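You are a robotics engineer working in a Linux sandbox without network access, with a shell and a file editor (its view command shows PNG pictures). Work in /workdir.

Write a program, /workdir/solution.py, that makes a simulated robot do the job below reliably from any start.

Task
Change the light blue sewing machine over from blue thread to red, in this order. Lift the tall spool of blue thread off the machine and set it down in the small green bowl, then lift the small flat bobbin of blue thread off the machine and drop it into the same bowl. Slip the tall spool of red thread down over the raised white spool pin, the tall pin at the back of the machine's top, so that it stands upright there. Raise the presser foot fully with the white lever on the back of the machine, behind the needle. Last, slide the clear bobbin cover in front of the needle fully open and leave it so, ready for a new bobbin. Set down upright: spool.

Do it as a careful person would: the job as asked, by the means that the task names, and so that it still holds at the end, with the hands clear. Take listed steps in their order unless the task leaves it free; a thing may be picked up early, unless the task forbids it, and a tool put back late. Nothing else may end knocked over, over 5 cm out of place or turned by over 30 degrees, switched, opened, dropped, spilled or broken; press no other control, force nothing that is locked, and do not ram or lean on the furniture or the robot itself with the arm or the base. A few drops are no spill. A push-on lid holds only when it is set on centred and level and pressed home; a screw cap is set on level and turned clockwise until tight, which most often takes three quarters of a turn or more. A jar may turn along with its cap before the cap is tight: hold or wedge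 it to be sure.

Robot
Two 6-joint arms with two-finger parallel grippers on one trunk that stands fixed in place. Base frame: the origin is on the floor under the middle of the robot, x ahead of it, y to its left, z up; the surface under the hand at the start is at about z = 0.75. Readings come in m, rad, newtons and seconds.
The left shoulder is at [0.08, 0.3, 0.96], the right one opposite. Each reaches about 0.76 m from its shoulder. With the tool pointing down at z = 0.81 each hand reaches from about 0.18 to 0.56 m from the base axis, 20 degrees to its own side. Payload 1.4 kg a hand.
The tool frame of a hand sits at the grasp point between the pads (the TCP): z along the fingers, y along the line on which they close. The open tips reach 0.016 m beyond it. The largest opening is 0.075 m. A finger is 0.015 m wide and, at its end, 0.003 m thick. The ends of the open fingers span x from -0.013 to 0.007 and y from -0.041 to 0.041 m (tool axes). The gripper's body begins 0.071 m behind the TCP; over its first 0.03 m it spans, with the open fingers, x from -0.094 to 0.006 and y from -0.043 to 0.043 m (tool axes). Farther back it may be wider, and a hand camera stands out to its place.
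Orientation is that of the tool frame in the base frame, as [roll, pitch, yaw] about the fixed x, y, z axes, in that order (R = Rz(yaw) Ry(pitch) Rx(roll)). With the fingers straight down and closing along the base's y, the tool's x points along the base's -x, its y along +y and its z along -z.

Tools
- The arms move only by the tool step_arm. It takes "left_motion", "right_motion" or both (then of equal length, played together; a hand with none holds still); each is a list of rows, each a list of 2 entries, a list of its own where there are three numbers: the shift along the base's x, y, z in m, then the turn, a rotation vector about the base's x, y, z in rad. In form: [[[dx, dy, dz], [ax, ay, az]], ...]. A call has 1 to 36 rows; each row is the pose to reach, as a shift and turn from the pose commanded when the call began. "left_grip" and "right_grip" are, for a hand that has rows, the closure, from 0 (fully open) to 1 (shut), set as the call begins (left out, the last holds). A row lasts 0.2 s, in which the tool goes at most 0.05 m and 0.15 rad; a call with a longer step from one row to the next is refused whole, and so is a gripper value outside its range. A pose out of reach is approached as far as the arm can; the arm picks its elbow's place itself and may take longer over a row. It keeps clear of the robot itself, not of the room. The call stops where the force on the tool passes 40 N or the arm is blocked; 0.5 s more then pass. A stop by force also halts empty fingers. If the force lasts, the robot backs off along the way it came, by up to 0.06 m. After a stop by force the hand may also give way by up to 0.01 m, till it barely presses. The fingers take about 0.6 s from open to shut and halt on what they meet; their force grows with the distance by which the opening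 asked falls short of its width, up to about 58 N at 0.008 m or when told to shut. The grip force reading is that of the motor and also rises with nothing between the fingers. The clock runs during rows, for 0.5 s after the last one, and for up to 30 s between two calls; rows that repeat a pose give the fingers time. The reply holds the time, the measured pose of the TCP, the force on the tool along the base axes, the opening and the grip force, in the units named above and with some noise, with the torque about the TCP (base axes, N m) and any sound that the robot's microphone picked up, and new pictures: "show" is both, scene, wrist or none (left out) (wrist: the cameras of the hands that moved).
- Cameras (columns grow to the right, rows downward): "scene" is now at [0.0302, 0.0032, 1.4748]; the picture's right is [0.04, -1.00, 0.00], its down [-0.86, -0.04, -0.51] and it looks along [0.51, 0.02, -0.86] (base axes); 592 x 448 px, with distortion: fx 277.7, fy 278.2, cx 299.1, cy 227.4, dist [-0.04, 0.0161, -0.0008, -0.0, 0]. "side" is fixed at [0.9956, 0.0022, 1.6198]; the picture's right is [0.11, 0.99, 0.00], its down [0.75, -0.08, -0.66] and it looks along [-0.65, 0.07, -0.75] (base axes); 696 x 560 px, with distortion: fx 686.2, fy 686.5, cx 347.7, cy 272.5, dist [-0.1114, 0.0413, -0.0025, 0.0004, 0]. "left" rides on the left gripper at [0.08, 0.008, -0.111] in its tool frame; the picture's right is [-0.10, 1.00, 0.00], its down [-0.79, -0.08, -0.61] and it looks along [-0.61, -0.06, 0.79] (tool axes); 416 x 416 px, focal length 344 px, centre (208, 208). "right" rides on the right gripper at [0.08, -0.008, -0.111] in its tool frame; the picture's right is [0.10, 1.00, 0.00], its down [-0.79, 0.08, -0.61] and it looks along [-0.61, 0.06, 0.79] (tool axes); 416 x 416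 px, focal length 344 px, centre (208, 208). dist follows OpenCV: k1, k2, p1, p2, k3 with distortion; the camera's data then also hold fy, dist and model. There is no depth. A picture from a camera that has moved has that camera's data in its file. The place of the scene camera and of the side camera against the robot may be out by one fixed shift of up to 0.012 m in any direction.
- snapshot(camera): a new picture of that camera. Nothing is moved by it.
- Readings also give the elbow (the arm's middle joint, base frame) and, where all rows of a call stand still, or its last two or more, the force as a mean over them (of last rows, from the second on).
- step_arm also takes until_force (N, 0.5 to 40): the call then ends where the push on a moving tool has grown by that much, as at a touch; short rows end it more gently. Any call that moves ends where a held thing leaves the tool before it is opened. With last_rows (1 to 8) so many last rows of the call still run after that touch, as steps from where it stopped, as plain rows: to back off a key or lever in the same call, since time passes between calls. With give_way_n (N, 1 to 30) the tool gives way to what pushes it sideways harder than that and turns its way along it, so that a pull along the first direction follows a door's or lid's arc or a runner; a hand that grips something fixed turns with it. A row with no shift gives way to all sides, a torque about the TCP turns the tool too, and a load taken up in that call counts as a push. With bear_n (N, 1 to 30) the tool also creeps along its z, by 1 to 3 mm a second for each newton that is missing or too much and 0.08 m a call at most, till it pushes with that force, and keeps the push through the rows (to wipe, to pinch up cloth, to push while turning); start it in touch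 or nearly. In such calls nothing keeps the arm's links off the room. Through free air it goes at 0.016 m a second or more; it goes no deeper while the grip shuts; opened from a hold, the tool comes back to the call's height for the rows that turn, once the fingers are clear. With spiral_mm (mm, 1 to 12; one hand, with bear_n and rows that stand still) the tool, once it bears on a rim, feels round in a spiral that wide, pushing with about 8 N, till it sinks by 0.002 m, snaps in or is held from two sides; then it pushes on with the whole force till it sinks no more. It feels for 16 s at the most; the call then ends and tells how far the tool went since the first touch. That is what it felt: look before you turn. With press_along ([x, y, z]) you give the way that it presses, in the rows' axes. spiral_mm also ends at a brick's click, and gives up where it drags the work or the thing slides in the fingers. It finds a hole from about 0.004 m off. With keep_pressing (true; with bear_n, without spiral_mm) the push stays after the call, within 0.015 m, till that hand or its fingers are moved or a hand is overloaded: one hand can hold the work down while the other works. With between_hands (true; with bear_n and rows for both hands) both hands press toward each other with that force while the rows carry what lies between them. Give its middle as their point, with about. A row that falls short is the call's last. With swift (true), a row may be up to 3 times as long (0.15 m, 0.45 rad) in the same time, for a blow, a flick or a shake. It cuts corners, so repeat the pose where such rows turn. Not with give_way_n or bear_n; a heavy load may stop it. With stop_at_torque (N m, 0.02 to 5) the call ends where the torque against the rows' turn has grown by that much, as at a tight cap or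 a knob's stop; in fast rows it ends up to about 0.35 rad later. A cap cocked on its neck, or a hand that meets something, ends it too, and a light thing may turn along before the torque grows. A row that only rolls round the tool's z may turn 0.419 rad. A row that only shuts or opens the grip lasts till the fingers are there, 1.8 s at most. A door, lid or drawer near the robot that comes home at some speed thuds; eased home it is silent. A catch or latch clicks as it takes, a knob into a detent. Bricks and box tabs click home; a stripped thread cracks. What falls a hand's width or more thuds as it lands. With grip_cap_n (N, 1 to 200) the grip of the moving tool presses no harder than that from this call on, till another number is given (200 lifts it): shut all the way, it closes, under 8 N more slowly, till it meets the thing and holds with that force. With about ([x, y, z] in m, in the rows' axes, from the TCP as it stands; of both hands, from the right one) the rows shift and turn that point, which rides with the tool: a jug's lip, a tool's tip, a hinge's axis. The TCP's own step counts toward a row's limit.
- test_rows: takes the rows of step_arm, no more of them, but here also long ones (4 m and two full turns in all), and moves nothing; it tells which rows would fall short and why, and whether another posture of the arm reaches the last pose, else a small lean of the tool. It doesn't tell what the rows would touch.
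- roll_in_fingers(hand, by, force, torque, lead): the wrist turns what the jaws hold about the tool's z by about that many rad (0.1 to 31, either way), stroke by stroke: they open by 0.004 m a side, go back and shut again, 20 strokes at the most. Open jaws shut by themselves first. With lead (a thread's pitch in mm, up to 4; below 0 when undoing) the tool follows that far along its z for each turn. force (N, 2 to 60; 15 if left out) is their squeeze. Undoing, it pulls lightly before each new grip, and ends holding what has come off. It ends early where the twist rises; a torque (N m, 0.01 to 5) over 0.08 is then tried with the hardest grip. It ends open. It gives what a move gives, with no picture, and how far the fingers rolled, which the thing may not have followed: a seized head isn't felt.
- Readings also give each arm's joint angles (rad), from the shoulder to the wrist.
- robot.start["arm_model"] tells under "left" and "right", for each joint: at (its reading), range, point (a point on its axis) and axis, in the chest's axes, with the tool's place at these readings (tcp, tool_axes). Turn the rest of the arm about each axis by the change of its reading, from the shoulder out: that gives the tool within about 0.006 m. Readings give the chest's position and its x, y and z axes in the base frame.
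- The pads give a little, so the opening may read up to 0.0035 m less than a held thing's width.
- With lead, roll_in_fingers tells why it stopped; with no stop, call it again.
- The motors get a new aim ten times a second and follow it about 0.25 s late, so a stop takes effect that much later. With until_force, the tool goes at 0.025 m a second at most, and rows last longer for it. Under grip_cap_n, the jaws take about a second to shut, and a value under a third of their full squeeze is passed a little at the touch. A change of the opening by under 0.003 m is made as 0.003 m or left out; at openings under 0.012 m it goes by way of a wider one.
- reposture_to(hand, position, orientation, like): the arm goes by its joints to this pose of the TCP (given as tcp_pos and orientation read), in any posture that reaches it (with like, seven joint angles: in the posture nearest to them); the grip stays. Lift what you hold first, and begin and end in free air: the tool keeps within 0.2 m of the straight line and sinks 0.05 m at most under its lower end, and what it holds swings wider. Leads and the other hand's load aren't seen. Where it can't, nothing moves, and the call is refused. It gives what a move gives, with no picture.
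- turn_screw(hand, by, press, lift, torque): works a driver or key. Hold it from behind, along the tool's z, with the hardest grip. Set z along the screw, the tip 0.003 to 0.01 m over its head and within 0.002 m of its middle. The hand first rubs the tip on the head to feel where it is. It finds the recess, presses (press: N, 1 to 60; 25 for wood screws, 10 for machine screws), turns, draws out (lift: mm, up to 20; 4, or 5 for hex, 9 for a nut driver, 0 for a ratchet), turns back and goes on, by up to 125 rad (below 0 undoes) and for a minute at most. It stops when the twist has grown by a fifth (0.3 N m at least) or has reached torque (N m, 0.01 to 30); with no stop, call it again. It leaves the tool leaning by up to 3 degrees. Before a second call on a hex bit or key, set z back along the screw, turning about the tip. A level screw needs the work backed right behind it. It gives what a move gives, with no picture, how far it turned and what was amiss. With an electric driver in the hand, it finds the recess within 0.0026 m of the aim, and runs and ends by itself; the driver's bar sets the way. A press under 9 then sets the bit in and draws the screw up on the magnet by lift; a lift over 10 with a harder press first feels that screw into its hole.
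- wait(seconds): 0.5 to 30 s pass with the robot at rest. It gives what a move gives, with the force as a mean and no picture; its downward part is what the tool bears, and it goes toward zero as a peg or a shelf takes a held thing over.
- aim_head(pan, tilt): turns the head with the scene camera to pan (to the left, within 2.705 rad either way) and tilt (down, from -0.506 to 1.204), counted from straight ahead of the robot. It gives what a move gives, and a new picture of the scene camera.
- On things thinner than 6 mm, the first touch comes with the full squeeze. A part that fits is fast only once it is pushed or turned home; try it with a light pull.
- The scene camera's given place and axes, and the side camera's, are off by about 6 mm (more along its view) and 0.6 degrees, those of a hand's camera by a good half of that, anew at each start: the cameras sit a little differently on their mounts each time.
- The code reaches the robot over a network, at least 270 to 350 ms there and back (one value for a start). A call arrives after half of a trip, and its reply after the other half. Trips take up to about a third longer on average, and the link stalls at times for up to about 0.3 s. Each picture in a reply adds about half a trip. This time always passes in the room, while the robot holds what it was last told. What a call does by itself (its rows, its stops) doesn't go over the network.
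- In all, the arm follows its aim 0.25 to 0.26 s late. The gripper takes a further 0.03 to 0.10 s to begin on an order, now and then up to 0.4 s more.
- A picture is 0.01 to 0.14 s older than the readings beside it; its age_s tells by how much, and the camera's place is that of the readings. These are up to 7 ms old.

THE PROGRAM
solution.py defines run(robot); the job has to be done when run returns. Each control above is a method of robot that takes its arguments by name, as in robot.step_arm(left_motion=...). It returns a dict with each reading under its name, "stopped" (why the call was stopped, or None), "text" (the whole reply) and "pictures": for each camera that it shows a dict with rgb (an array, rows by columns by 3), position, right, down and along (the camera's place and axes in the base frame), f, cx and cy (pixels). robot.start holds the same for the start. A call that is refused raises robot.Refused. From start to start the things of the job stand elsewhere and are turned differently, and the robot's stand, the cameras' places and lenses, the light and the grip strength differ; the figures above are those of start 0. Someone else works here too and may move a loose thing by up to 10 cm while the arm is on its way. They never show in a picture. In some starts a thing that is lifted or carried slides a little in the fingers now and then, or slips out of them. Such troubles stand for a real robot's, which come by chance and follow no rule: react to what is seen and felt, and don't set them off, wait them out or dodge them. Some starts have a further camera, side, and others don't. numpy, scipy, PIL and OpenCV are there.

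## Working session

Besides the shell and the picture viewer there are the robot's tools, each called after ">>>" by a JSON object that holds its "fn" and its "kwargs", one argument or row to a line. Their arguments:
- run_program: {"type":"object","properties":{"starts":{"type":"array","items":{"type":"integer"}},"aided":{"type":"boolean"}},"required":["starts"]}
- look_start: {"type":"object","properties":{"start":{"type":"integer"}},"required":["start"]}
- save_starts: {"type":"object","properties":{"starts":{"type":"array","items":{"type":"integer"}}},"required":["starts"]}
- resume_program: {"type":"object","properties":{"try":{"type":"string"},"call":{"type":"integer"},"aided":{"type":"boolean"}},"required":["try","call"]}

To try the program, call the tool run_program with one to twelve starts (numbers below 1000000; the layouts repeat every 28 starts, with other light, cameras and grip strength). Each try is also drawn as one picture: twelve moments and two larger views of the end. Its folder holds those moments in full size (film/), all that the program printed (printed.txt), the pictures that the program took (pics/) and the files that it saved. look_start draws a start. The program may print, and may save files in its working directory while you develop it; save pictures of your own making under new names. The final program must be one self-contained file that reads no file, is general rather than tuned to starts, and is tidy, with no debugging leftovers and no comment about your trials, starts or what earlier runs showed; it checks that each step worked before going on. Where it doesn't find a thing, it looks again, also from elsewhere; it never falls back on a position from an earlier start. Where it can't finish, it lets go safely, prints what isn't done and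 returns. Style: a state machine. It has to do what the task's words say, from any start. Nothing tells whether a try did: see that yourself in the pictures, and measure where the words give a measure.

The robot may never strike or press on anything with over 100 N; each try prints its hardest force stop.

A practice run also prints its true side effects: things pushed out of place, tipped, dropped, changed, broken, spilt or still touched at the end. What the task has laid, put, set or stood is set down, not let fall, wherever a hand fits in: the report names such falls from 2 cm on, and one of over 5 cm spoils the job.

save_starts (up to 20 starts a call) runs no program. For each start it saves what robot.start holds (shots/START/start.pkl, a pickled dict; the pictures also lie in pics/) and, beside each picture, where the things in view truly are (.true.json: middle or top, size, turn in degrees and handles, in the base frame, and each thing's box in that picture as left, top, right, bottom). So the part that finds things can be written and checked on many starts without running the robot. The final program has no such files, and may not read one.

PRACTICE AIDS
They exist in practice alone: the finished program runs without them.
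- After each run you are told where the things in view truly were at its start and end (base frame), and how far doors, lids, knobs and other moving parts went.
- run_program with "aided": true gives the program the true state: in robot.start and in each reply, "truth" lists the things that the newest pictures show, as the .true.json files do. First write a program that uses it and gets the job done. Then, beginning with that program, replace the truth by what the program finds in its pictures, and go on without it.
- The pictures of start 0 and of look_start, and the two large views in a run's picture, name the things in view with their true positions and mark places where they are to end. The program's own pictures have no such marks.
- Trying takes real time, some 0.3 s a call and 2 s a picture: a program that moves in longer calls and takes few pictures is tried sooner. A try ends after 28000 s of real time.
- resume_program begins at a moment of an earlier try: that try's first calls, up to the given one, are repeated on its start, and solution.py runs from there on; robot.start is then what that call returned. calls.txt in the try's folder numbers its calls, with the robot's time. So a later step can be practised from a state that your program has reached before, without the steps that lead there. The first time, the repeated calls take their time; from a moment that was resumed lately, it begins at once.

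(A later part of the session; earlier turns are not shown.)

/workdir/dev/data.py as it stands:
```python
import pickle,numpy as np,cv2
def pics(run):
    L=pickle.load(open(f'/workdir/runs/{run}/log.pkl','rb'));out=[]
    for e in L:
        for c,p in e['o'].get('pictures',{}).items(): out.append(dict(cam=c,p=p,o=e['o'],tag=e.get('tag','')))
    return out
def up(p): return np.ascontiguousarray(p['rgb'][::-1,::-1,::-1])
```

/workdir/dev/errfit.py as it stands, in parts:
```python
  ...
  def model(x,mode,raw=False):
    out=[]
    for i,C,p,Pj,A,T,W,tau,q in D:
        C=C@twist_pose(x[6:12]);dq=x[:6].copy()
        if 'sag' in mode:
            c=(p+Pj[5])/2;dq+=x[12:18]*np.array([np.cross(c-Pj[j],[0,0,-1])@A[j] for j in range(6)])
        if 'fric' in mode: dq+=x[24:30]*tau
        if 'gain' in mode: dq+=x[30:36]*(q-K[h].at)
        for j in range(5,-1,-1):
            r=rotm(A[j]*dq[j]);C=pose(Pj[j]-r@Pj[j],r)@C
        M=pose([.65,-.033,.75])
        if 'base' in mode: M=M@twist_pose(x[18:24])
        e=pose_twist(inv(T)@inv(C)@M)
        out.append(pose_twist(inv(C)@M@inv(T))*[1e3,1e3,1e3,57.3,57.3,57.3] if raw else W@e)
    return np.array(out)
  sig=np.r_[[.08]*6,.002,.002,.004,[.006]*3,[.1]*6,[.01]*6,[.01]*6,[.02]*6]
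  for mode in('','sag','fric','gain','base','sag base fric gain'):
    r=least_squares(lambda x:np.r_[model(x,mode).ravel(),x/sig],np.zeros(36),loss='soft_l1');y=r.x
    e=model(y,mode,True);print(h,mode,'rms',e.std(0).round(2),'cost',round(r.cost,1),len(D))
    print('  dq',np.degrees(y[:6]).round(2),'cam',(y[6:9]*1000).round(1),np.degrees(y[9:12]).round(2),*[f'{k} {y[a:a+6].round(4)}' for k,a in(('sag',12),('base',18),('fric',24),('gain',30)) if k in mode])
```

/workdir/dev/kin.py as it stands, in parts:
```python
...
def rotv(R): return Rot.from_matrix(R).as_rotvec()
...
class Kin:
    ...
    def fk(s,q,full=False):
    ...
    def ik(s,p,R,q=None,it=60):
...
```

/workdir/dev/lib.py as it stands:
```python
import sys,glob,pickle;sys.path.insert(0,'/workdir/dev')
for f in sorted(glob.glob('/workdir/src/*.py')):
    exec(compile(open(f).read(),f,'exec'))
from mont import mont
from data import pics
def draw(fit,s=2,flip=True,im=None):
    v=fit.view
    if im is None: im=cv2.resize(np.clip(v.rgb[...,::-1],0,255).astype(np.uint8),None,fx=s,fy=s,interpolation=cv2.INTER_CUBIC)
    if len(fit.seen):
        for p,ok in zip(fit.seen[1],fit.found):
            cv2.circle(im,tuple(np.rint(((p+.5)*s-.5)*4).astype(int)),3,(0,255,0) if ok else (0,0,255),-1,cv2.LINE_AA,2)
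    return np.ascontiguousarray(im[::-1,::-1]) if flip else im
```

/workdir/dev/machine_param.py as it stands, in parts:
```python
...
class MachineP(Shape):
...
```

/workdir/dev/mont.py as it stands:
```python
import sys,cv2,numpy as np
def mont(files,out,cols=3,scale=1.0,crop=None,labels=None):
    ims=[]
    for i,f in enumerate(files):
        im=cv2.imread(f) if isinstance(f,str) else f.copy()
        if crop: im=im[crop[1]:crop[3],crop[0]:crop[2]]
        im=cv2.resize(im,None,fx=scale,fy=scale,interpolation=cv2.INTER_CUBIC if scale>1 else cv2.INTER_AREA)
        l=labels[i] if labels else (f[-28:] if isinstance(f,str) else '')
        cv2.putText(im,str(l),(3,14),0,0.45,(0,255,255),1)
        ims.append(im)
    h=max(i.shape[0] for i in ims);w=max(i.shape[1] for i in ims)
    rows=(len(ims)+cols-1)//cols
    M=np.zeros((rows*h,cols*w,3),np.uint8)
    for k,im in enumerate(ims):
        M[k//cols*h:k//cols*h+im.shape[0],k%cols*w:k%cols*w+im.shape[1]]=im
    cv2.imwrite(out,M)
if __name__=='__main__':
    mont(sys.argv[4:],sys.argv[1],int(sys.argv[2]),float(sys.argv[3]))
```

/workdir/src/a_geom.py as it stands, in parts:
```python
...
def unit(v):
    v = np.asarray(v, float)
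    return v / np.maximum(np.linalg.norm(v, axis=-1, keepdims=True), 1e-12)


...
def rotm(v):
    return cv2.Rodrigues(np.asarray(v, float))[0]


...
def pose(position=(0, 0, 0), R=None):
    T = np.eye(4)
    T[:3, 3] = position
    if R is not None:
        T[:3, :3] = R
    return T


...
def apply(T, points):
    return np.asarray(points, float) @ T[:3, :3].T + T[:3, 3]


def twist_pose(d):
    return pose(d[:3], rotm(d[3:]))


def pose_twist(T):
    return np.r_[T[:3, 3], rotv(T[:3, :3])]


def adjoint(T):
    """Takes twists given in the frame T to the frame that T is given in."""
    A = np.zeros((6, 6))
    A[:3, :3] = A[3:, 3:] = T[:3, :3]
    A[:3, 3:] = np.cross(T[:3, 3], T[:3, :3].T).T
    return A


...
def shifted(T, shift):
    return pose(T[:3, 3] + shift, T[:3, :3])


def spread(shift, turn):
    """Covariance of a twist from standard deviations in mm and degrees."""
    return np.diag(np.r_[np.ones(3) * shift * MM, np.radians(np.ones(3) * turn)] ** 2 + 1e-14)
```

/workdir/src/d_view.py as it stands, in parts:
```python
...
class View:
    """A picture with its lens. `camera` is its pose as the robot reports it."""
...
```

```bash
cd /workdir/dev && cat > fr2.py <<'E'
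from lib import *
from kin import Kin
np.set_printoptions(linewidth=200,suppress=True,precision=1)
L=pickle.load(open(f'/workdir/runs/{sys.argv[1]}/log.pkl','rb'))
st=L[0]['o'];h='left'
K=Kin(st['arm_model'][h],np.array(st['chest position']))
for i,e in enumerate(L[1:]):
    o=e['o'];q=np.array(o[h+'_joint angles'])[Kin.J]
    p=np.array(o[h+'_tcp_pos']);R=Rotation.from_euler('xyz',o[h+'_orientation']).as_matrix()
    qi=K.ik(p,R,q)[0]
    if e['tag']=='way':q0=e['qc']
    if e['tag']=='out' or (e['tag']=='sweep' and i%2 and i>21 and i<60):continue
    print(e['tag'],'c',((e['qc']-q0)*1e3),'q',(q-q0)*1e3,'qi',(qi-q0)*1e3,'p',(p-K.fk(q0)[0])*1e3,np.array(o[h+'_contact_force']))
print({k:v for k,v in L[1]['o']['pictures']['left'].items() if k!='rgb'})
E
python fr2.py 006_start21
```

```text
way c [0. 0. 0. 0. 0. 0.] q [ 0.7 10.1  8.4 -3.3  6.   8.4] qi [ 1.1 11.1  8.4 -3.7  4.   8.8] p [-0.6  0.1 -6.1] [ 0.4  0.4 -2.3]
way c [0. 0. 0. 0. 0. 0.] q [-0.5 -9.3  9.4 -6.   5.4  6.1] qi [-1.2 -9.   9.7 -6.8  5.6  5.5] p [-0.3  1.4  0.7] [-3.8  1.7 -2.7]
way c [0. 0. 0. 0. 0. 0.] q [-2.  -1.2 -4.6  3.7  7.1  7.6] qi [-1.6 -2.6 -4.4  2.8  7.5  7.7] p [0.6 1.5 2.2] [-4.   2.8 -2.2]
way c [0. 0. 0. 0. 0. 0.] q [ 1.4  1.2 -8.1  8.8  7.   6.6] qi [ 0.1  0.8 -7.6  9.   5.5  6.3] p [-0.3  0.8  1.3] [ 0.1 -0.7  0.7]
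way c [0. 0. 0. 0. 0. 0.] q [  0.4 -12.   -1.3   3.    3.5   1.5] qi [  0.  -13.1  -1.    0.9   3.3   1.7] p [-0.4  0.6  6.8] [-0.3 -0.6  1.5]
sweep c [0. 0. 0. 0. 0. 0.] q [  0.4 -12.   -1.3   3.    3.5   1.5] qi [ -0.7 -12.4  -1.7   1.6   0.8   1.1] p [-0.4  0.6  6.7] [-0.5 -0.6  1.3]
sweep c [ 2.  2. -2.  2.  2.  2.] q [  1.4 -10.   -1.3   3.    3.5   1.5] qi [  1.9 -10.7  -1.6   1.8   5.2   2.9] p [-0.6 -0.1  5.6] [0.3 0.1 1.7]
sweep c [ 4.  4. -4.  4.  4.  4.] q [ 3.4 -8.  -1.3  4.   3.5  3.5] qi [ 2.4 -8.5 -0.   3.4  2.3  3.1] p [-1.4 -0.6  3.7] [-3.2  0.8  0.3]
sweep c [ 6.  6. -6.  6.  6.  6.] q [ 5.4 -7.  -1.3  4.   3.5  3.5] qi [ 4.6 -6.1 -2.2  5.2  2.9  2.5] p [-1.6 -1.6  3.1] [-2.6  1.5 -0.8]
sweep c [ 8.  8. -8.  8.  8.  8.] q [ 5.4 -7.  -1.3  4.   3.5  3.5] qi [ 4.5 -6.5 -1.7  4.6  4.4  3.7] p [-1.5 -1.4  3.1] [ 1.1 -0.8  2.7]
sweep c [ 10.  10. -10.  10.  10.  10.] q [ 7.4 -5.  -1.3  4.   3.5  3.5] qi [ 6.2 -5.2 -1.   2.5  4.8  4.7] p [-1.6 -2.3  2.5] [-2.8  0.6  0.6]
sweep c [ 12.  12. -12.  12.  12.  12.] q [ 7.4 -1.  -1.3  6.   7.5 10.5] qi [ 8.  -0.3 -3.   6.8  6.6 10.2] p [-2.1 -3.   0.1] [-4.3  1.7 -2.2]
sweep c [ 14.  14. -14.  14.  14.  14.] q [12.4 -0.  -3.3  6.   8.5 12.5] qi [12.7 -0.4 -1.8  4.6 10.4 13.3] p [-2.8 -4.9 -0.1] [-3.9  2.  -0.3]
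sweep c [ 16.  16. -16.  16.  16.  16.] q [12.4  4.  -1.3  6.   8.5 13.5] qi [13.3  3.4 -1.6  3.9 10.2 13.7] p [-2.7 -5.3 -2. ] [-3.8  2.6 -0.6]
sweep c [ 18.  18. -18.  18.  18.  18.] q [17.4  4.  -5.3 10.  19.5 12.5] qi [17.8  4.  -5.6 11.5 19.1 12.1] p [-3.4 -6.  -2.1] [-8.5  2.9 -2.4]
sweep c [ 20.  20. -20.  20.  20.  20.] q [17.4  4.  -5.3 10.  19.5 12.5] qi [18.3  3.5 -4.8 10.7 21.  13.7] p [-3.4 -6.  -2.1] [-5.1  2.2 -1.1]
sweep c [ 22.  22. -22.  22.  22.  22.] q [ 19.4  12.  -15.3  20.   19.5  13.5] qi [ 19.   11.7 -14.8  19.2  20.2  14.9] p [-2.9 -6.8 -3.5] [-4.6  2.1 -1.9]
sweep c [ 24.  24. -24.  24.  24.  24.] q [ 21.4  12.  -15.3  20.   19.5  13.5] qi [ 20.1  11.8 -15.5  19.3  18.3  14.5] p [-3.2 -7.6 -3.2] [-2.4  2.2 -0.8]
sweep c [ 26.  26. -26.  26.  26.  26.] q [ 21.4  16.  -19.3  27.   22.5  20.5] qi [ 21.4  17.3 -21.   28.   21.8  20.9] p [-3.6 -7.9 -5.2] [-7.9  2.8 -1.6]
sweep c [ 28.  28. -28.  28.  28.  28.] q [ 24.4  16.  -19.3  27.   24.5  22.5] qi [ 25.1  16.6 -20.2  27.1  24.6  23.4] p [-4.3 -9.3 -5.1] [-5.1  2.9 -2.1]
sweep c [ 30.  30. -30.  30.  30.  30.] q [ 28.4  16.  -20.3  27.   26.5  26.5] qi [ 28.2  16.6 -20.3  26.9  25.1  25.3] p [ -5.  -10.8  -5.1] [-2.4  2.1  0.3]
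sweep c [ 28.  28. -28.  28.  28.  28.] q [ 28.4  18.  -20.3  27.   26.5  24.5] qi [ 27.3  18.  -20.6  27.7  26.4  25.4] p [ -4.7 -10.2  -5.8] [-5.4  1.7 -1.5]
sweep c [ 26.  26. -26.  26.  26.  26.] q [ 26.4  18.  -20.3  27.   26.5  24.5] qi [ 26.6  16.7 -18.4  24.9  25.4  25.5] p [ -4.6 -10.   -5.6] [-3.1  1.  -0.8]
sweep c [ 22.  22. -22.  22.  22.  22.] q [ 24.4  18.  -20.3  25.   24.5  24.5] qi [ 24.6  18.2 -21.2  26.2  25.8  24.4] p [-3.7 -9.1 -5.4] [-3.5  0.  -0.4]
sweep c [ 18.  18. -18.  18.  18.  18.] q [ 22.4  18.  -20.3  18.   26.5  24.5] qi [ 23.   18.9 -23.1  20.2  24.6  23.2] p [-2. -9. -4.] [ 1.1 -0.1  0.4]
sweep c [ 14.  14. -14.  14.  14.  14.] q [ 22.4  18.  -20.3  20.   24.5  24.5] qi [ 21.7  17.3 -21.3  19.8  25.2  23.7] p [-2.  -8.2 -3.9] [ 0.5 -0.4 -0.6]
sweep c [ 10.  10. -10.  10.  10.  10.] q [ 14.4  18.  -15.3  13.   19.5  15.5] qi [ 14.4  17.  -14.7  13.   19.3  15.4] p [-0.7 -5.2 -5.2] [ 0.6 -1.3  0.1]
sweep c [ 6.  6. -6.  6.  6.  6.] q [ 10.4  16.  -15.3  13.   17.5  10.5] qi [ 11.4  16.9 -16.5  14.3  17.7  10.9] p [ 0.1 -3.9 -4.6] [ 3.2 -1.8  0.1]
sweep c [ 2.  2. -2.  2.  2.  2.] q [ 5.4 12.  -0.3 -3.   7.5  8.5] qi [ 4.9 13.7 -1.4 -2.2  6.9  8.6] p [ 0.5 -2.1 -6.2] [-0.7 -1.1 -1.6]
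sweep c [-2. -2.  2. -2. -2. -2.] q [ 1.4 12.  -0.3 -3.   5.5  6.5] qi [ 1.9 12.9 -1.6 -1.2  6.5  6.8] p [ 1.  -0.6 -5.9] [ 1.5 -0.5 -1.9]
sweep c [-6. -6.  6. -6. -6. -6.] q [-1.6 11.  -0.3 -3.   1.5 -1.5] qi [-1.5 10.4  0.8 -4.4  3.  -1. ] p [ 1.7  0.8 -5. ] [ 4.1 -2.   0.7]
sweep c [-10. -10.  10. -10. -10. -10.] q [-5.6 11.  -0.3 -1.   0.5 -3.5] qi [-5.2 10.1 -0.1 -2.2 -0.1 -2.9] p [ 2.1  2.3 -4.7] [ 2.1 -1.4  0.5]
sweep c [-14. -14.  14. -14. -14. -14.] q [-12.6   2.    1.7  -3.   -8.5 -10.5] qi [-11.6   1.6   1.1  -2.5  -8.4  -9.6] p [ 2.4  4.6 -0.6] [ 4.7 -1.4  1.6]
sweep c [-18. -18.  18. -18. -18. -18.] q [-15.6  -0.    1.7  -3.  -11.5 -12.5] qi [-16.5   1.7   0.9  -2.3 -12.6 -12.5] p [ 3.2  6.5 -0.5] [ 3.4 -1.3 -0.3]
sweep c [-22. -22.  22. -22. -22. -22.] q [-20.6  -7.    8.7  -8.  -18.5 -17.5] qi [-20.7  -7.1  11.7  -9.4 -18.3 -17. ] p [2.5 8.3 0.8] [ 3.2 -1.9 -0.2]
sweep c [-26. -26.  26. -26. -26. -26.] q [-20.6 -14.   19.7 -20.  -17.5 -17.5] qi [-21.1 -13.9  19.  -19.3 -16.8 -17.6] p [2.7 8.7 2.8] [ 9.6 -3.2  1.4]
sweep c [-30. -30.  30. -30. -30. -30.] q [-27.6 -14.   19.7 -20.  -22.5 -26.5] qi [-27.2 -14.3  20.7 -21.5 -21.9 -25.1] p [ 3.8 11.2  2.8] [ 1.2 -1.7 -0.6]
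sweep c [-26. -26.  26. -26. -26. -26.] q [-26.6 -14.   19.7 -20.  -22.5 -26.5] qi [-25.5 -13.9  19.8 -20.9 -22.1 -25.3] p [ 3.5 10.3  2.9] [ 4.6 -1.4  1.2]
sweep c [-22. -22.  22. -22. -22. -22.] q [-22.6 -14.   19.7 -20.  -20.5 -24.5] qi [-23.6 -14.3  20.  -20.6 -22.2 -25.3] p [3.  9.4 3. ] [ 1.  -0.9  0.4]
sweep c [-18. -18.  18. -18. -18. -18.] q [-20.6 -14.   17.7 -13.  -20.5 -24.5] qi [-21.4 -13.8  17.4 -13.7 -19.5 -24.4] p [2.1 8.9 2.6] [0.3 0.4 0. ]
sweep c [-14. -14.  14. -14. -14. -14.] q [-17.6 -14.   17.7 -13.  -13.5 -19.5] qi [-17.7 -13.9  18.9 -14.8 -13.2 -19.1] p [1.6 7.9 2. ] [-1.5  1.1 -1.7]
sweep c [-10. -10.  10. -10. -10. -10.] q [-13.6 -14.   17.7 -13.  -11.5 -19.5] qi [-13.4 -14.9  20.2 -16.1  -9.4 -17.4] p [0.9 6.3 2.1] [0.2 0.2 0.7]
sweep c [-8. -8.  8. -8. -8. -8.] q [-13.6 -14.   13.7  -6.  -13.5 -15.5] qi [-13.6 -12.4  13.5  -7.5 -12.8 -15.2] p [0.5 5.9 2.3] [-6.5  4.  -2.4]
sweep c [-6. -6.  6. -6. -6. -6.] q [-12.6 -14.   12.7  -8.  -11.5 -15.5] qi [-11.3 -12.2  11.1  -4.6 -11.3 -15.3] p [0.1 5.  2.7] [-3.5  1.6 -1.4]
sweep c [-4. -4.  4. -4. -4. -4.] q [ -6.6 -12.   12.7  -6.   -6.5  -8.5] qi [ -7.  -12.6  12.4  -6.   -5.9  -8.8] p [-0.6  3.5  2.4] [-4.   2.1 -2.2]
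sweep c [-2. -2.  2. -2. -2. -2.] q [ -5.6 -12.   12.7  -6.   -4.5  -7.5] qi [ -4.8 -12.6  12.6  -6.6  -4.1  -7.3] p [-0.9  2.6  2.4] [-1.8  0.7  1.2]
sweep c [0. 0. 0. 0. 0. 0.] q [ -3.6 -12.   12.7  -6.   -4.5  -7.5] qi [ -4.  -12.3  12.   -6.1  -5.1  -8.1] p [-1.1  2.1  2.4] [-2.1  2.6  0.3]
sweep c [ 2.  2. -2.  2.  2.  2.] q [  0.4 -10.   10.7  -6.    0.5  -1.5] qi [ -0.5 -10.2  10.8  -5.9  -1.   -2.5] p [-1.4  0.7  1.7] [-9.5  3.2 -3.5]
sweep c [ 4.  4. -4.  4.  4.  4.] q [  1.4 -10.   10.7  -6.    1.5  -0.5] qi [  2.3 -10.3  10.7  -6.3   1.1  -0.7] p [-1.8 -0.4  1.8] [-2.9  1.8 -0.5]
sweep c [ 6.  6. -6.  6.  6.  6.] q [ 1.4 -3.  -1.3  8.   0.5 -0.5] qi [ 2.1 -3.8 -2.1  8.  -0.1 -0.8] p [-1.6 -0.6  1.5] [-5.2  1.7 -2.4]
sweep c [ 8.  8. -8.  8.  8.  8.] q [ 5.4 -3.  -1.3  8.   5.5  5.5] qi [ 5.1 -2.7 -4.1  9.6  5.7  3.6] p [-1.7 -1.4  1.4] [-1.3  1.2  0. ]
sweep c [ 10.  10. -10.  10.  10.  10.] q [ 5.4 -3.  -1.3  8.   5.5  5.5] qi [ 6.3 -2.8 -3.6  8.8  6.7  4.4] p [-1.9 -1.9  1.3] [-2.5  1.1 -0.3]
sweep c [ 12.  12. -12.  12.  12.  12.] q [10.4 -3.  -1.3  6.   8.5  6.5] qi [10.5 -4.4 -0.6  4.2 10.3  8.5] p [-2.5 -3.6  1.5] [-1.8  0.7  0.3]
sweep c [ 14.  14. -14.  14.  14.  14.] q [10.4 -0.  -3.3 11.   8.5 12.5] qi [10.8 -0.  -3.4 11.6  9.4 12.6] p [-3.3 -3.8 -0.7] [-3.6  0.9  0.9]
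sweep c [ 16.  16. -16.  16.  16.  16.] q [10.4 -0.  -5.3 11.   8.5 12.5] qi [10.2 -0.3 -3.3 11.3  7.1 11.3] p [-3.3 -3.8 -0.5] [-3.5  2.4 -1.1]
sweep c [ 18.  18. -18.  18.  18.  18.] q [14.4 -0.  -5.3 11.  12.5 15.5] qi [14.5  1.  -5.4 12.1 11.4 15. ] p [-3.7 -5.5 -0.5] [-2.7  2.8 -0.5]
sweep c [ 20.  20. -20.  20.  20.  20.] q [15.4  4.  -5.3 11.  12.5 15.5] qi [14.5  4.6 -6.1 12.6 10.9 14.4] p [-3.5 -5.6 -2.1] [-3.4  1.9 -0.7]
sweep c [ 22.  22. -22.  22.  22.  22.] q [ 17.4  14.  -22.3  29.   19.5  15.5] qi [ 18.5  15.1 -24.4  30.8  20.5  14.7] p [-2.8 -6.5 -3.1] [2.5 0.3 1.3]
sweep c [ 24.  24. -24.  24.  24.  24.] q [ 19.4  16.  -22.3  27.   19.5  15.5] qi [ 18.9  16.4 -25.6  31.1  18.9  14.8] p [-2.8 -7.  -3.3] [-2.3  1.1  0.1]
sweep c [ 26.  26. -26.  26.  26.  26.] q [ 22.4  16.  -22.3  29.   26.5  22.5] qi [ 22.9  15.6 -22.2  26.9  28.3  23. ] p [-3.1 -7.9 -3.9] [-8.8  2.9 -2.9]
sweep c [ 28.  28. -28.  28.  28.  28.] q [ 22.4  16.  -22.3  27.   26.5  22.5] qi [ 22.8  16.5 -23.2  28.1  24.7  21.5] p [-3.3 -8.3 -4. ] [-3.4  0.6 -0.7]
sweep c [ 30.  30. -30.  30.  30.  30.] q [ 26.4  18.  -22.3  27.   26.5  22.5] qi [ 25.7  19.1 -24.9  29.1  25.5  22.6] p [-3.7 -9.7 -4.8] [-4.2  1.9 -2.1]
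c c [0. 0. 0. 0. 0. 0.] q [  5.4  16.  -14.3   6.    3.5   6.5] qi [  4.3  17.  -14.5   6.2   3.8   6.3] p [ 1.6 -2.6 -3.8] [ 3.1 -2.1  1.5]
c c [0. 0. 0. 0. 0. 0.] q [  3.4  16.  -14.3   6.    3.5   6.5] qi [  3.9  16.4 -13.3   5.7   3.5   6.1] p [ 1.5 -2.4 -3.9] [ 3.9 -2.1  0.5]
back0 c [-5.  0.  0.  0.  0.  0.] q [-1.6 16.  -7.3  4.   3.5  1.5] qi [-2.5 15.3 -7.6  4.8  2.1  1.1] p [ 2.   1.  -5.5] [ 2.1 -0.8 -0.3]
back0 c [5. 0. 0. 0. 0. 0.] q [ 5.4 14.  -8.3  4.   5.5  3.5] qi [ 4.6 13.5 -6.6  3.5  5.4  3. ] p [ 0.6 -2.  -4.9] [ 4.  -1.1  0.9]
back1 c [ 0. -5.  0.  0.  0.  0.] q [ 1.4 12.  -5.3  8.   3.5  1.5] qi [ 2.2 13.7 -5.3  8.1  3.3  1.3] p [ 0.  -0.7 -6.2] [ 0.5 -0.9 -1.1]
back1 c [0. 5. 0. 0. 0. 0.] q [ 1.4 -5.  -1.3 -1.   3.5  1.5] qi [ 2.1 -5.2 -1.7  0.1  4.2  1.7] p [-0.1 -0.5  3.2] [-1.2 -0.1  1.1]
back2 c [ 0.  0. -5.  0.  0.  0.] q [ 3.4 -5.   5.7 -3.   5.5  1.5] qi [ 3.9 -4.8  5.9 -3.   6.4  2.8] p [-1.2 -0.8  0.3] [-4.   2.2 -1.5]
back2 c [0. 0. 5. 0. 0. 0.] q [ 1.4 -5.   1.7 -1.   5.5 -0.5] qi [ 1.5 -5.1  2.3 -2.1  5.2  0.7] p [-0.2  0.1  1.8] [ 2.1 -1.6  1.1]
back3 c [ 0.  0.  0. -5.  0.  0.] q [ 3.4 -3.  -0.3  3.   3.5 -0.5] qi [ 3.9 -4.   1.   1.7  4.   0.8] p [-1.2 -1.1  1.2] [-3.   1.9  0.5]
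back3 c [0. 0. 0. 5. 0. 0.] q [ 1.4 -5.  -0.3 -4.   1.5 -0.5] qi [ 2.3 -4.8  0.2 -4.   2.6  0.2] p [ 0.1 -0.9  2.9] [0.1 0.1 0.1]
back4 c [ 0.  0.  0.  0. -5.  0.] q [ 1.4 -5.  -0.3 -1.   5.5 -0.5] qi [ 1.8 -4.   0.3 -0.5  6.6  0.7] p [0.  0.1 1.8] [-2.6  0.2  0.1]
back4 c [0. 0. 0. 0. 5. 0.] q [ 0.4 -3.  -1.3  4.  -4.5 -0.5] qi [-0.3 -4.3  1.1  2.2 -4.4  0.1] p [-1.1 -0.2  1.5] [-2.9  1.  -0.1]
back5 c [ 0.  0.  0.  0.  0. -5.] q [ 0.4 -3.  -1.3  1.  -4.5 -1.5] qi [ 0.1 -2.4 -2.6  2.5 -2.9 -0.9] p [-0.3 -0.4  2. ] [-0.3 -0.2  0.9]
back5 c [0. 0. 0. 0. 0. 5.] q [ 1.4 -3.  -0.3 -1.  -1.5 -0.5] qi [ 1.8 -2.2 -2.1  1.5 -2.  -1. ] p [-0.5 -1.1  1.8] [ 0.8 -1.   1.9]
dither c [0. 0. 0. 0. 0. 0.] q [ 1.4  4.  -1.3  8.   3.5 -0.5] qi [ 0.9  4.7 -3.9 10.2  3.5  0.7] p [-0.7  0.3 -2.5] [ 0.9 -0.2 -0.7]
dither c [0. 0. 0. 0. 0. 0.] q [ 0.4  2.  -1.3  8.   1.5 -3.5] qi [ 0.1  2.5 -2.   8.5  2.8 -3.2] p [-0.6  0.8 -1.9] [ 2.  -1.7  0.2]
dither c [0. 0. 0. 0. 0. 0.] q [ 1.4  7.  -0.3  6.   3.5 -0.5] qi [ 2.   8.  -3.1  8.5  3.3 -0.7] p [-0.6 -0.3 -4.2] [ 1.  -0.5 -0.2]
dither c [0. 0. 0. 0. 0. 0.] q [ 0.4  2.  -3.3  3.   0.5 -1.5] qi [ 0.3  2.5 -3.2  2.7  0.5 -1.8] p [ 0.3 -0.1 -0.4] [ 0.5  0.4 -0.1]
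{'position': array([0.3, 0.2, 1.1]), 'right': array([0.5, 0.9, 0. ]), 'down': array([ 0.5, -0.3,  0.8]), 'along': array([ 0.7, -0.4, -0.5]), 'f': 343.8, 'cx': 208.0, 'cy': 208.0, 'age_s': 0.045}
```

```bash
cd /workdir/dev && cat > bl.py <<'E'
from lib import *
from kin import Kin
import time
exec(open('/workdir/dev/machine_param.py').read())
np.set_printoptions(linewidth=200,suppress=True,precision=2)
S=MachineP(pickle.load(open('P2.pkl','rb')))
PP=[p for p in pics('006_start21') if p['cam']=='left'];M=pose([.65,-.083,.75])
A=np.array([p['p']['rgb'] for p in PP[:6]]).astype(float).mean(3)
m=cv2.morphologyEx((np.percentile(A,60,axis=0)<85).astype(np.uint8),cv2.MORPH_OPEN,np.ones((5,5)));mask=1-cv2.dilate(m,np.ones((9,9)))
F=[];D=np.eye(4)
for i,p in enumerate(PP[1:]):
    v=View(p['p']);v.clear*=mask;T=D@inv(v.camera)@M
    t=time.time();f=Fit(v,S,T,adjoint(inv(T))@spread(*((12,4) if i==0 else (8,1)))@adjoint(inv(T)).T)
    D=f.pose@inv(inv(v.camera)@M);F.append(f)
    C=M@inv(f.pose)
    o=p['o'];Tt=pose(o['left_tcp_pos'],Rotation.from_euler('xyz',o['left_orientation']).as_matrix())
    E=C@inv(v.camera)
    print(p['tag'],round(f.share,2),f.count,round(time.time()-t,2),'tcp err',(apply(E,Tt[:3,3])-Tt[:3,3])*1e3,'rot mrad',rotv(E[:3,:3])*1e3, 'mount',pose_twist(inv(Tt)@v.camera)[:3]*1e3)
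mont([draw(f,1.5) for f in F[:6]],'/tmp/m.png',3,1,labels=['']*9)
E
python bl.py
```

```text
way 0.88 156 1.85 tcp err [ 0.04  9.09 -7.97] rot mrad [-1.24 69.67 20.51] mount [  80.74    7.36 -111.42]
way 0.96 249 0.66 tcp err [ 1.65 12.28 -7.52] rot mrad [ 5.65 72.27 16.68] mount [  80.51    7.72 -111.64]
way 0.94 323 0.61 tcp err [ 2.55 13.73 -8.49] rot mrad [11.06 73.32 14.8 ] mount [  80.45    7.45 -111.12]
way 0.92 257 1.15 tcp err [  2.89  11.65 -11.23] rot mrad [ 7.18 80.48  4.68] mount [  80.1     7.25 -111.71]
way 0.88 193 0.86 tcp err [  4.56   7.96 -15.2 ] rot mrad [-0.48 81.95  2.07] mount [  80.42    7.4  -111.5 ]
back0 0.74 164 0.9 tcp err [  4.1    9.05 -15.94] rot mrad [-2.2  83.21  0.85] mount [  80.13    7.45 -111.3 ]
back0 0.8 187 0.89 tcp err [  5.44  11.02 -15.7 ] rot mrad [ 0.99 83.34  6.09] mount [  80.16    7.34 -111.39]
back1 0.78 190 0.89 tcp err [  4.64  10.08 -15.55] rot mrad [ 0.57 84.15  4.06] mount [  80.1     7.38 -111.53]
back1 0.89 198 0.73 tcp err [  4.74   9.4  -15.31] rot mrad [-0.31 81.01  5.18] mount [  80.3     7.58 -111.49]
back2 0.79 179 0.78 tcp err [  5.17  10.6  -15.46] rot mrad [-0.54 82.42  4.91] mount [  80.07    7.44 -111.38]
back2 0.85 188 0.52 tcp err [  4.02   8.3  -16.55] rot mrad [-2.03 78.66  7.57] mount [  80.12    7.41 -111.26]
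back3 0.86 196 0.5 tcp err [  4.98   9.93 -15.34] rot mrad [-0.82 81.38  7.13] mount [  80.2     7.39 -111.57]
back3 0.84 178 0.51 tcp err [  4.86  10.02 -15.42] rot mrad [-0.57 81.09  4.41] mount [  80.22    7.32 -111.14]
back4 0.86 186 0.87 tcp err [  4.7    8.94 -16.27] rot mrad [-2.3  79.6   8.75] mount [  80.31    7.24 -111.29]
back4 0.83 194 0.8 tcp err [  3.66   8.36 -15.48] rot mrad [-2.71 79.16  4.92] mount [  80.17    7.49 -111.19]
back5 0.81 193 0.89 tcp err [  3.72   7.73 -16.19] rot mrad [-3.2  79.18  8.48] mount [  80.36    7.46 -111.14]
back5 0.85 192 0.89 tcp err [  4.66   9.62 -15.7 ] rot mrad [-0.63 81.21  5.56] mount [  80.25    7.24 -111.32]
```

View /tmp/m.png

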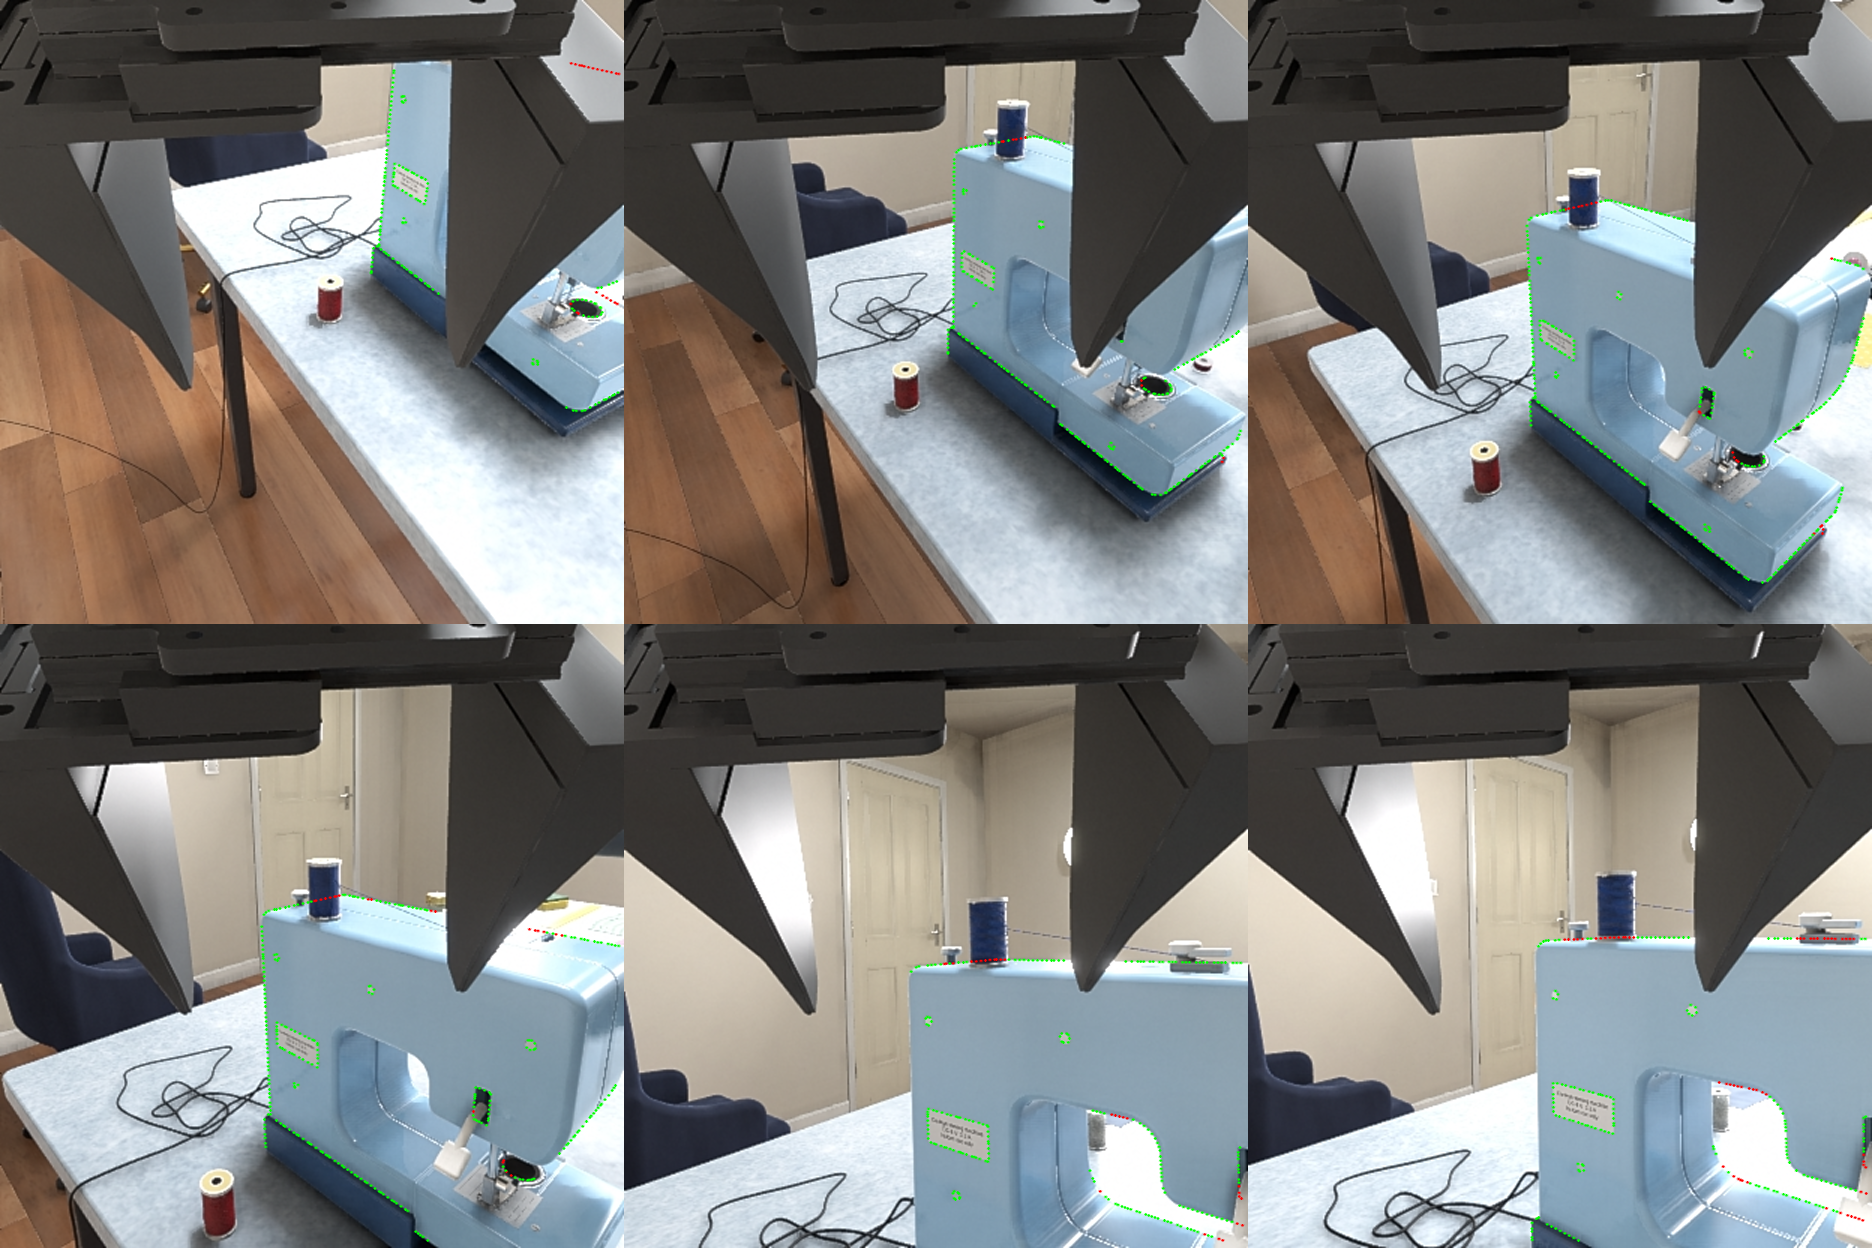

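```bash
cd /workdir/dev && python - <<'E'
s=open('errfit.py').read()
s=s.replace("C=C@twist_pose(x[6:12]);dq=x[:6].copy()","""C=C@twist_pose(x[6:12]);dq=x[:6].copy()*('nodq' not in mode)
        Tt=pose(*K[h].fk(q))
        if 'tool' in mode: C=Tt@twist_pose(x[36:42])@inv(Tt)@C
        if 'wrot' in mode: r=rotm(x[42:45]);C=pose(p-r@p,r)@C
        if 'link' in mode: C=shifted(C,x[45]*unit(Pj[2]-Pj[1])+x[46]*unit(Pj[3]-Pj[2])+x[47]*unit(Pj[4]-Pj[3])+x[48]*A[1])""")
s=s.replace("[.02]*6]","[.02]*6,[.02]*3,[.08]*3,[.08]*3,[.02]*4]").replace("np.zeros(36)","np.zeros(49)")
s=s.replace("[.01]*6,[.01]*6","[.03]*3,[.02]*3,[.01]*6")
s=s.replace("('','sag','fric','gain','base','sag base fric gain')","('','sag','gain','sag gain','base','tool','wrot','tool wrot','link','nodq tool','nodq tool base','base sag','tool sag','tool base','tool base sag gain link wrot')")
s=s.replace("('gain',30))","('gain',30),('tool',36),('wrot',42),('link',45))")
open('errfit2.py','w').write("import numpy as np;np.set_printoptions(linewidth=220,suppress=True)\n"+s)
E
time python errfit2.py
```

```text
left  rms [2.66 2.72 3.47 0.16 0.2  0.16] cost 270.5 22
  dq [-1.72  4.14 -3.15  7.75 -0.99 -0.35] cam [10.8  5.5 14.1] [ 0.08 -0.17 -0.6 ]
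left sag rms [2.56 2.31 3.4  0.2  0.21 0.18] cost 235.2 22
  dq [-1.87  4.51 -4.14  7.74 -1.01 -0.48] cam [ 9.9  3.2 16.9] [-0.23 -0.21 -0.58] sag [ 0.     -0.0275  0.0415  0.1459  0.0986 -0.0025]
left gain rms [2.17 2.35 2.88 0.27 0.23 0.2 ] cost 209.5 22
  dq [-1.2   4.3  -4.33  7.34 -1.16 -0.5 ] cam [ 9.2  1.6 10.5] [ 0.72 -0.2  -0.58] gain [-0.0256 -0.0272 -0.0087 -0.0191  0.0022 -0.0235]
left sag gain rms [2.25 1.96 2.67 0.23 0.27 0.2 ] cost 193.3 22
  dq [-1.1   3.04 -3.49  6.58 -1.1  -0.59] cam [8.7 2.3 9.9] [ 0.86 -0.24 -0.67] sag [-0.      0.0501 -0.0312  0.1598  0.0359 -0.0034] gain [-0.0308 -0.0356  0.0017 -0.0009  0.006  -0.0324]
left base rms [0.99 0.64 0.89 0.13 0.18 0.08] cost 98.4 22
  dq [-1.01  0.57  0.1   7.81 -1.31  0.85] cam [1.3 4.9 3.3] [ 0.27  0.03 -0.06] base [-0.0293 -0.0022  0.0102 -0.0061  0.0028  0.0026]
left tool rms [2.67 2.72 3.47 0.15 0.19 0.16] cost 260.4 22
  dq [-1.7   4.14 -3.08  7.68 -0.98 -0.16] cam [0.1 0.  0.3] [-0.    0.02 -0.02] tool [-0.0138  0.0092  0.0073  0.0087  0.0024 -0.0029]
left wrot rms [2.77 2.67 3.17 0.14 0.2  0.09] cost 253.4 22
  dq [-2.08  4.22 -3.43  8.   -1.43  0.8 ] cam [ 9.2  5.4 14.4] [ 0.39  0.21 -0.18] wrot [ 0.007  -0.0107 -0.0218  0.      0.      0.    ]
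left tool wrot rms [2.83 2.63 3.17 0.13 0.21 0.09] cost 239.8 22
  dq [ -2.13   4.16  -3.36   8.01  -1.58 -12.93] cam [-0.  -0.   0.3] [ 0.    0.03 -0.03] tool [-0.0125  0.0011  0.0087 -0.0015  0.0038 -0.2453] wrot [ 0.0108 -0.0112 -0.0224  0.      0.      0.    ]
left link rms [2.98 2.59 3.   0.19 0.18 0.08] cost 235.9 22
  dq [-0.99  4.08 -3.47  7.98 -1.33  0.41] cam [10.3  4.5 14.3] [ 0.33  0.27 -0.03] link [-0.0013  0.0031 -0.003   0.0076]
left nodq tool rms [6.65 6.92 8.07 1.81 0.93 4.08] cost 1910.5 22
  dq [0. 0. 0. 0. 0. 0.] cam [ 0.1 -0.1 -0.2] [ 0.03  0.01 -0.03] tool [ 0.0185  0.0145  0.0157  0.0373  0.1299 -0.0647]
left nodq tool base rms [4.91 4.04 9.2  1.   0.59 1.88] cost 1130.9 22
  dq [0. 0. 0. 0. 0. 0.] cam [0.2 0.  0.4] [-0.    0.03 -0.02] base [ 0.0384 -0.0209  0.0551 -0.064  -0.1181 -0.0117] tool [-0.0109  0.0251  0.0093  0.0281  0.0104 -0.028 ]
left base sag rms [0.93 0.64 0.9  0.1  0.17 0.08] cost 93.4 22
  dq [-1.08  0.69 -0.22  7.78 -1.32  0.8 ] cam [1.2 4.  4.6] [ 0.17 -0.   -0.08] sag [ 0.     -0.      0.0132  0.0283  0.058   0.0007] base [-0.0287 -0.0024  0.0084 -0.0057  0.0039  0.0026]
left tool sag rms [2.57 2.29 3.4  0.19 0.22 0.18] cost 225.7 22
  dq [-1.86  4.52 -4.18  7.74 -0.99 -0.22] cam [ 0.1 -0.   0.4] [-0.    0.01 -0.01] sag [ 0.     -0.0279  0.0465  0.1389  0.1087 -0.0024] tool [-0.0142  0.0081  0.0106  0.0097 -0.0034 -0.0012]
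left tool base rms [1.   0.66 0.92 0.13 0.18 0.08] cost 95.7 22
  dq [-1.03  0.64  0.07  7.8  -1.31  0.44] cam [-0.   0.1  0. ] [0.   0.01 0.  ] base [-0.0288 -0.0021  0.0104 -0.0061  0.0034  0.0025] tool [-0.006   0.0008 -0.0003  0.0005  0.0049 -0.0082]
left tool base sag gain link wrot rms [0.81 0.55 0.85 0.07 0.15 0.09] cost 68.6 22
  dq [-0.93  1.99  0.06  5.13 -1.05 -3.8 ] cam [-0.  -0.1  0. ] [ 0.01  0.01 -0.01] sag [-0.      0.0147  0.015   0.0154 -0.0925 -0.0008] base [-0.0344 -0.0001 -0.0178  0.0077  0.0317  0.0024] gain [-0.0074 -0.0082 -0.0048 -0.0025 -0.0041 -0.0123] tool [ 0.002  -0.003   0.0062  0.0024  0.01   -0.0745] wrot [ 0.0073  0.0341  0.0006 -0.0035  0.002  -0.0059] link [-0.0035  0.002  -0.0059 -0.0014]
right  rms [0.82 1.25 0.79 0.24 0.17 0.13] cost 67.9 16
  dq [-0.09 -0.4   0.64 -0.59 -0.38  2.42] cam [1.1 2.2 3.6] [ 0.07 -0.31 -0.36]
right sag rms [0.71 0.92 0.68 0.2  0.17 0.15] cost 59.4 16
  dq [-0.19 -1.01  2.14 -0.71 -0.55  2.23] cam [0.9 1.8 4.7] [ 0.1  -0.36 -0.36] sag [-0.      0.0202 -0.0862  0.1004  0.0224 -0.0007]
right gain rms [0.7  1.08 0.65 0.21 0.17 0.16] cost 59.6 16
  dq [-0.13 -0.47  0.52 -0.29 -0.69  2.33] cam [1.1 1.5 4.7] [ 0.06 -0.4  -0.43] gain [-0.0059  0.0059 -0.0003 -0.0036 -0.0062  0.0015]
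right sag gain rms [0.59 0.85 0.5  0.2  0.16 0.16] cost 54.3 16
  dq [-0.05  0.4   1.39 -0.7  -0.71  2.21] cam [0.8 2.  4.3] [-0.02 -0.42 -0.39] sag [ 0.     -0.0367 -0.0458  0.0847 -0.1789 -0.0008] gain [-0.0076  0.0082 -0.0047 -0.0055 -0.0209 -0.0007]
right base rms [0.66 0.99 0.85 0.23 0.19 0.14] cost 57.1 16
  dq [-0.14  0.64 -0.18 -0.51 -0.69  2.38] cam [-0.2  2.6  5.7] [ 0.15 -0.39 -0.2 ] base [ 0.0035  0.0028 -0.0039  0.0041  0.0081 -0.0002]
right tool rms [0.83 1.23 0.79 0.23 0.17 0.13] cost 65.9 16
  dq [-0.09 -0.37  0.64 -0.6  -0.4   1.19] cam [-0.   0.   0.1] [ 0.   -0.    0.01] tool [-0.0039  0.0016  0.0013  0.0087  0.0004  0.0195]
right wrot rms [0.74 1.3  0.75 0.24 0.18 0.13] cost 66.3 16
  dq [-0.08 -0.22  0.42 -0.26 -0.37  2.46] cam [0.9 3.  3.7] [ 0.18 -0.35 -0.36] wrot [ 0.0023 -0.006   0.0015  0.      0.      0.    ]
right tool wrot rms [0.76 1.3  0.76 0.24 0.17 0.14] cost 63.7 16
  dq [-0.1  -0.18  0.42 -0.27 -0.41  1.14] cam [-0.   0.   0.1] [ 0.   -0.01  0.01] tool [-0.0044  0.0014  0.0011  0.0109  0.0029  0.0235] wrot [ 0.0025 -0.0069  0.0041  0.      0.      0.    ]
right link rms [0.71 1.29 0.76 0.24 0.17 0.13] cost 64.7 16
  dq [ 0.09 -0.27  0.53 -0.64 -0.39  2.46] cam [0.8 3.1 2.9] [ 0.09 -0.43 -0.35] link [-0.0015  0.0011 -0.0013 -0.0009]
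right nodq tool rms [0.89 1.21 0.96 0.26 0.23 0.25] cost 88.6 16
  dq [0. 0. 0. 0. 0. 0.] cam [-0.   0.   0.1] [-0.   -0.    0.01] tool [-0.0041  0.003   0.0013  0.0074 -0.0068  0.0387]
right nodq tool base rms [0.64 1.25 0.82 0.29 0.2  0.17] cost 74.7 16
  dq [0. 0. 0. 0. 0. 0.] cam [-0.  -0.   0.2] [ 0.   -0.01  0.01] base [ 0.0004 -0.001  -0.0025 -0.0042  0.0057 -0.0036] tool [-0.0041  0.0027  0.0025  0.0082 -0.0012  0.0426]
right base sag rms [0.61 0.94 0.78 0.21 0.18 0.15] cost 54.7 16
  dq [-0.23  0.08  0.88 -0.71 -0.69  2.25] cam [-0.1  2.6  5.7] [ 0.09 -0.34 -0.2 ] sag [-0.      0.0105 -0.0435  0.0674  0.0212 -0.0005] base [ 0.0024  0.0018 -0.0031  0.0036  0.0069  0.0001]
right tool sag rms [0.72 0.92 0.67 0.2  0.18 0.15] cost 57.3 16
  dq [-0.2  -1.02  2.17 -0.72 -0.58  1.11] cam [-0.   0.   0.1] [ 0. -0.  0.] sag [ 0.      0.0212 -0.0869  0.0976  0.0215 -0.0008] tool [-0.0041  0.0012  0.0026  0.0096  0.0012  0.0184]
right tool base rms [0.66 1.   0.83 0.23 0.19 0.14] cost 54.5 16
  dq [-0.15  0.65 -0.14 -0.56 -0.7   1.21] cam [-0.   0.   0.1] [ 0.   -0.01  0.  ] base [ 0.0038  0.0027 -0.0022  0.0041  0.0081 -0.0001] tool [-0.0065 -0.      0.0016  0.0077  0.0021  0.0212]
right tool base sag gain link wrot rms [0.65 0.86 0.65 0.21 0.17 0.15] cost 42.4 16
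  dq [ 0.06  0.07  0.24 -0.15 -0.85  1.18] cam [-0.  0.  0.] [ 0.   -0.01 -0.  ] sag [-0.      0.0104 -0.0111  0.0439 -0.1435 -0.0023] base [ 0.0013 -0.0005 -0.012   0.0028  0.0091  0.0002] gain [-0.0141  0.0035  0.002   0.0005 -0.0209 -0.0015] tool [-0.0028 -0.0023  0.0007  0.0124  0.0004  0.0194] wrot [ 0.0039 -0.0007  0.0024 -0.0062 -0.0004  0.0047] link [-0.0062 -0.0004  0.0047  0.001 ]
real	5m36.005s
user	6m16.197s
sys	0m0.294s
```

```bash
cd /workdir/dev && python -c "
import pickle
print({k:round(float(v),1) for k,v in pickle.load(open('P2.pkl','rb')).items()})
from lib import *
from data import up
P=pics('004_start38')
c=lambda i,x,y,w:cv2.resize(up(P[i]['p'])[y:y+w,x:x+w],(480,480),interpolation=cv2.INTER_CUBIC)
mont([c(11,180,130,130),c(36,170,230,100),c(16,0,270,110),c(20,180,100,110),c(42,140,200,110),c(43,160,190,110),c(44,140,150,110),c(18,300,250,116),c(30,130,150,150)],'/tmp/m.png',3,1,labels=['']*9)
"; ls /workdir/runs/004_start38/film | head -20
```

```text
{'top': 235.8, 'xr': 58.4, 'xr0': 56.8, 'xl': -196.9, 'xl2': -197.4, 'zl2': 150.7, 'xl3': -187.5, 'hb': 125.9, 'hx': -110.8, 'hx2': -109.5, 'tz': 161.8, 'px': -29.7, 'bed': 67.0, 'ax': -213.7, 'ab': 25.2, 'ax2': -105.9, 'r_tr': 11.2, 'r_tl': 13.6, 'r_l2': 59.3, 'r_l3': 14.3, 'r_h': 8.9, 'r_t': 14.5, 'r_p': 17.5, 'r_p2': 21.3, 'r_ab': 17.8, 'half': 48.9, 'r': 5.5, 'ch_z': 169.2, 'ch_k': 0.4, 'bx0': -207.5, 'bx1': 59.6, 'bz0': 2.8, 'bz1': 40.4, 'bz2': 12.7, 'bxs': -107.4, 'bhalf': 52.4, 'rl': 4.2, 's1x': -173.1, 's2x': -63.0, 's3x': 36.9, 'sz': 199.5, 's4x': 16.4, 's4z': 89.6, 's5x': -163.5, 's5z': 45.4, 'sr': 2.8, 'lx0': -10.4, 'lx1': 39.6, 'lz0': 118.4, 'lz1': 140.6, 'ly': 19.2, 'ox0': -153.9, 'ox1': -144.3, 'oz0': 139.4, 'oz1': 161.5, 'nx0': -43.2, 'nx1': 47.5, 'nz0': 186.5, 'nz1': 208.4, 'ny': -79.1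, 'dx': -77.2, 'dz': 197.9, 'dr': 24.8, 'dy': -92.5, 'wx': -148.3, 'wy': -52.0, 'wz': 64.2, 'wr': 12.3, 'jz': 40.8}
00_0s.png
01_11s.png
02_17s.png
03_28s.png
04_40s.png
05_47s.png
06_59s.png
07_66s.png
08_78s.png
09_90s.png
10_96s.png
11_99s.png
```

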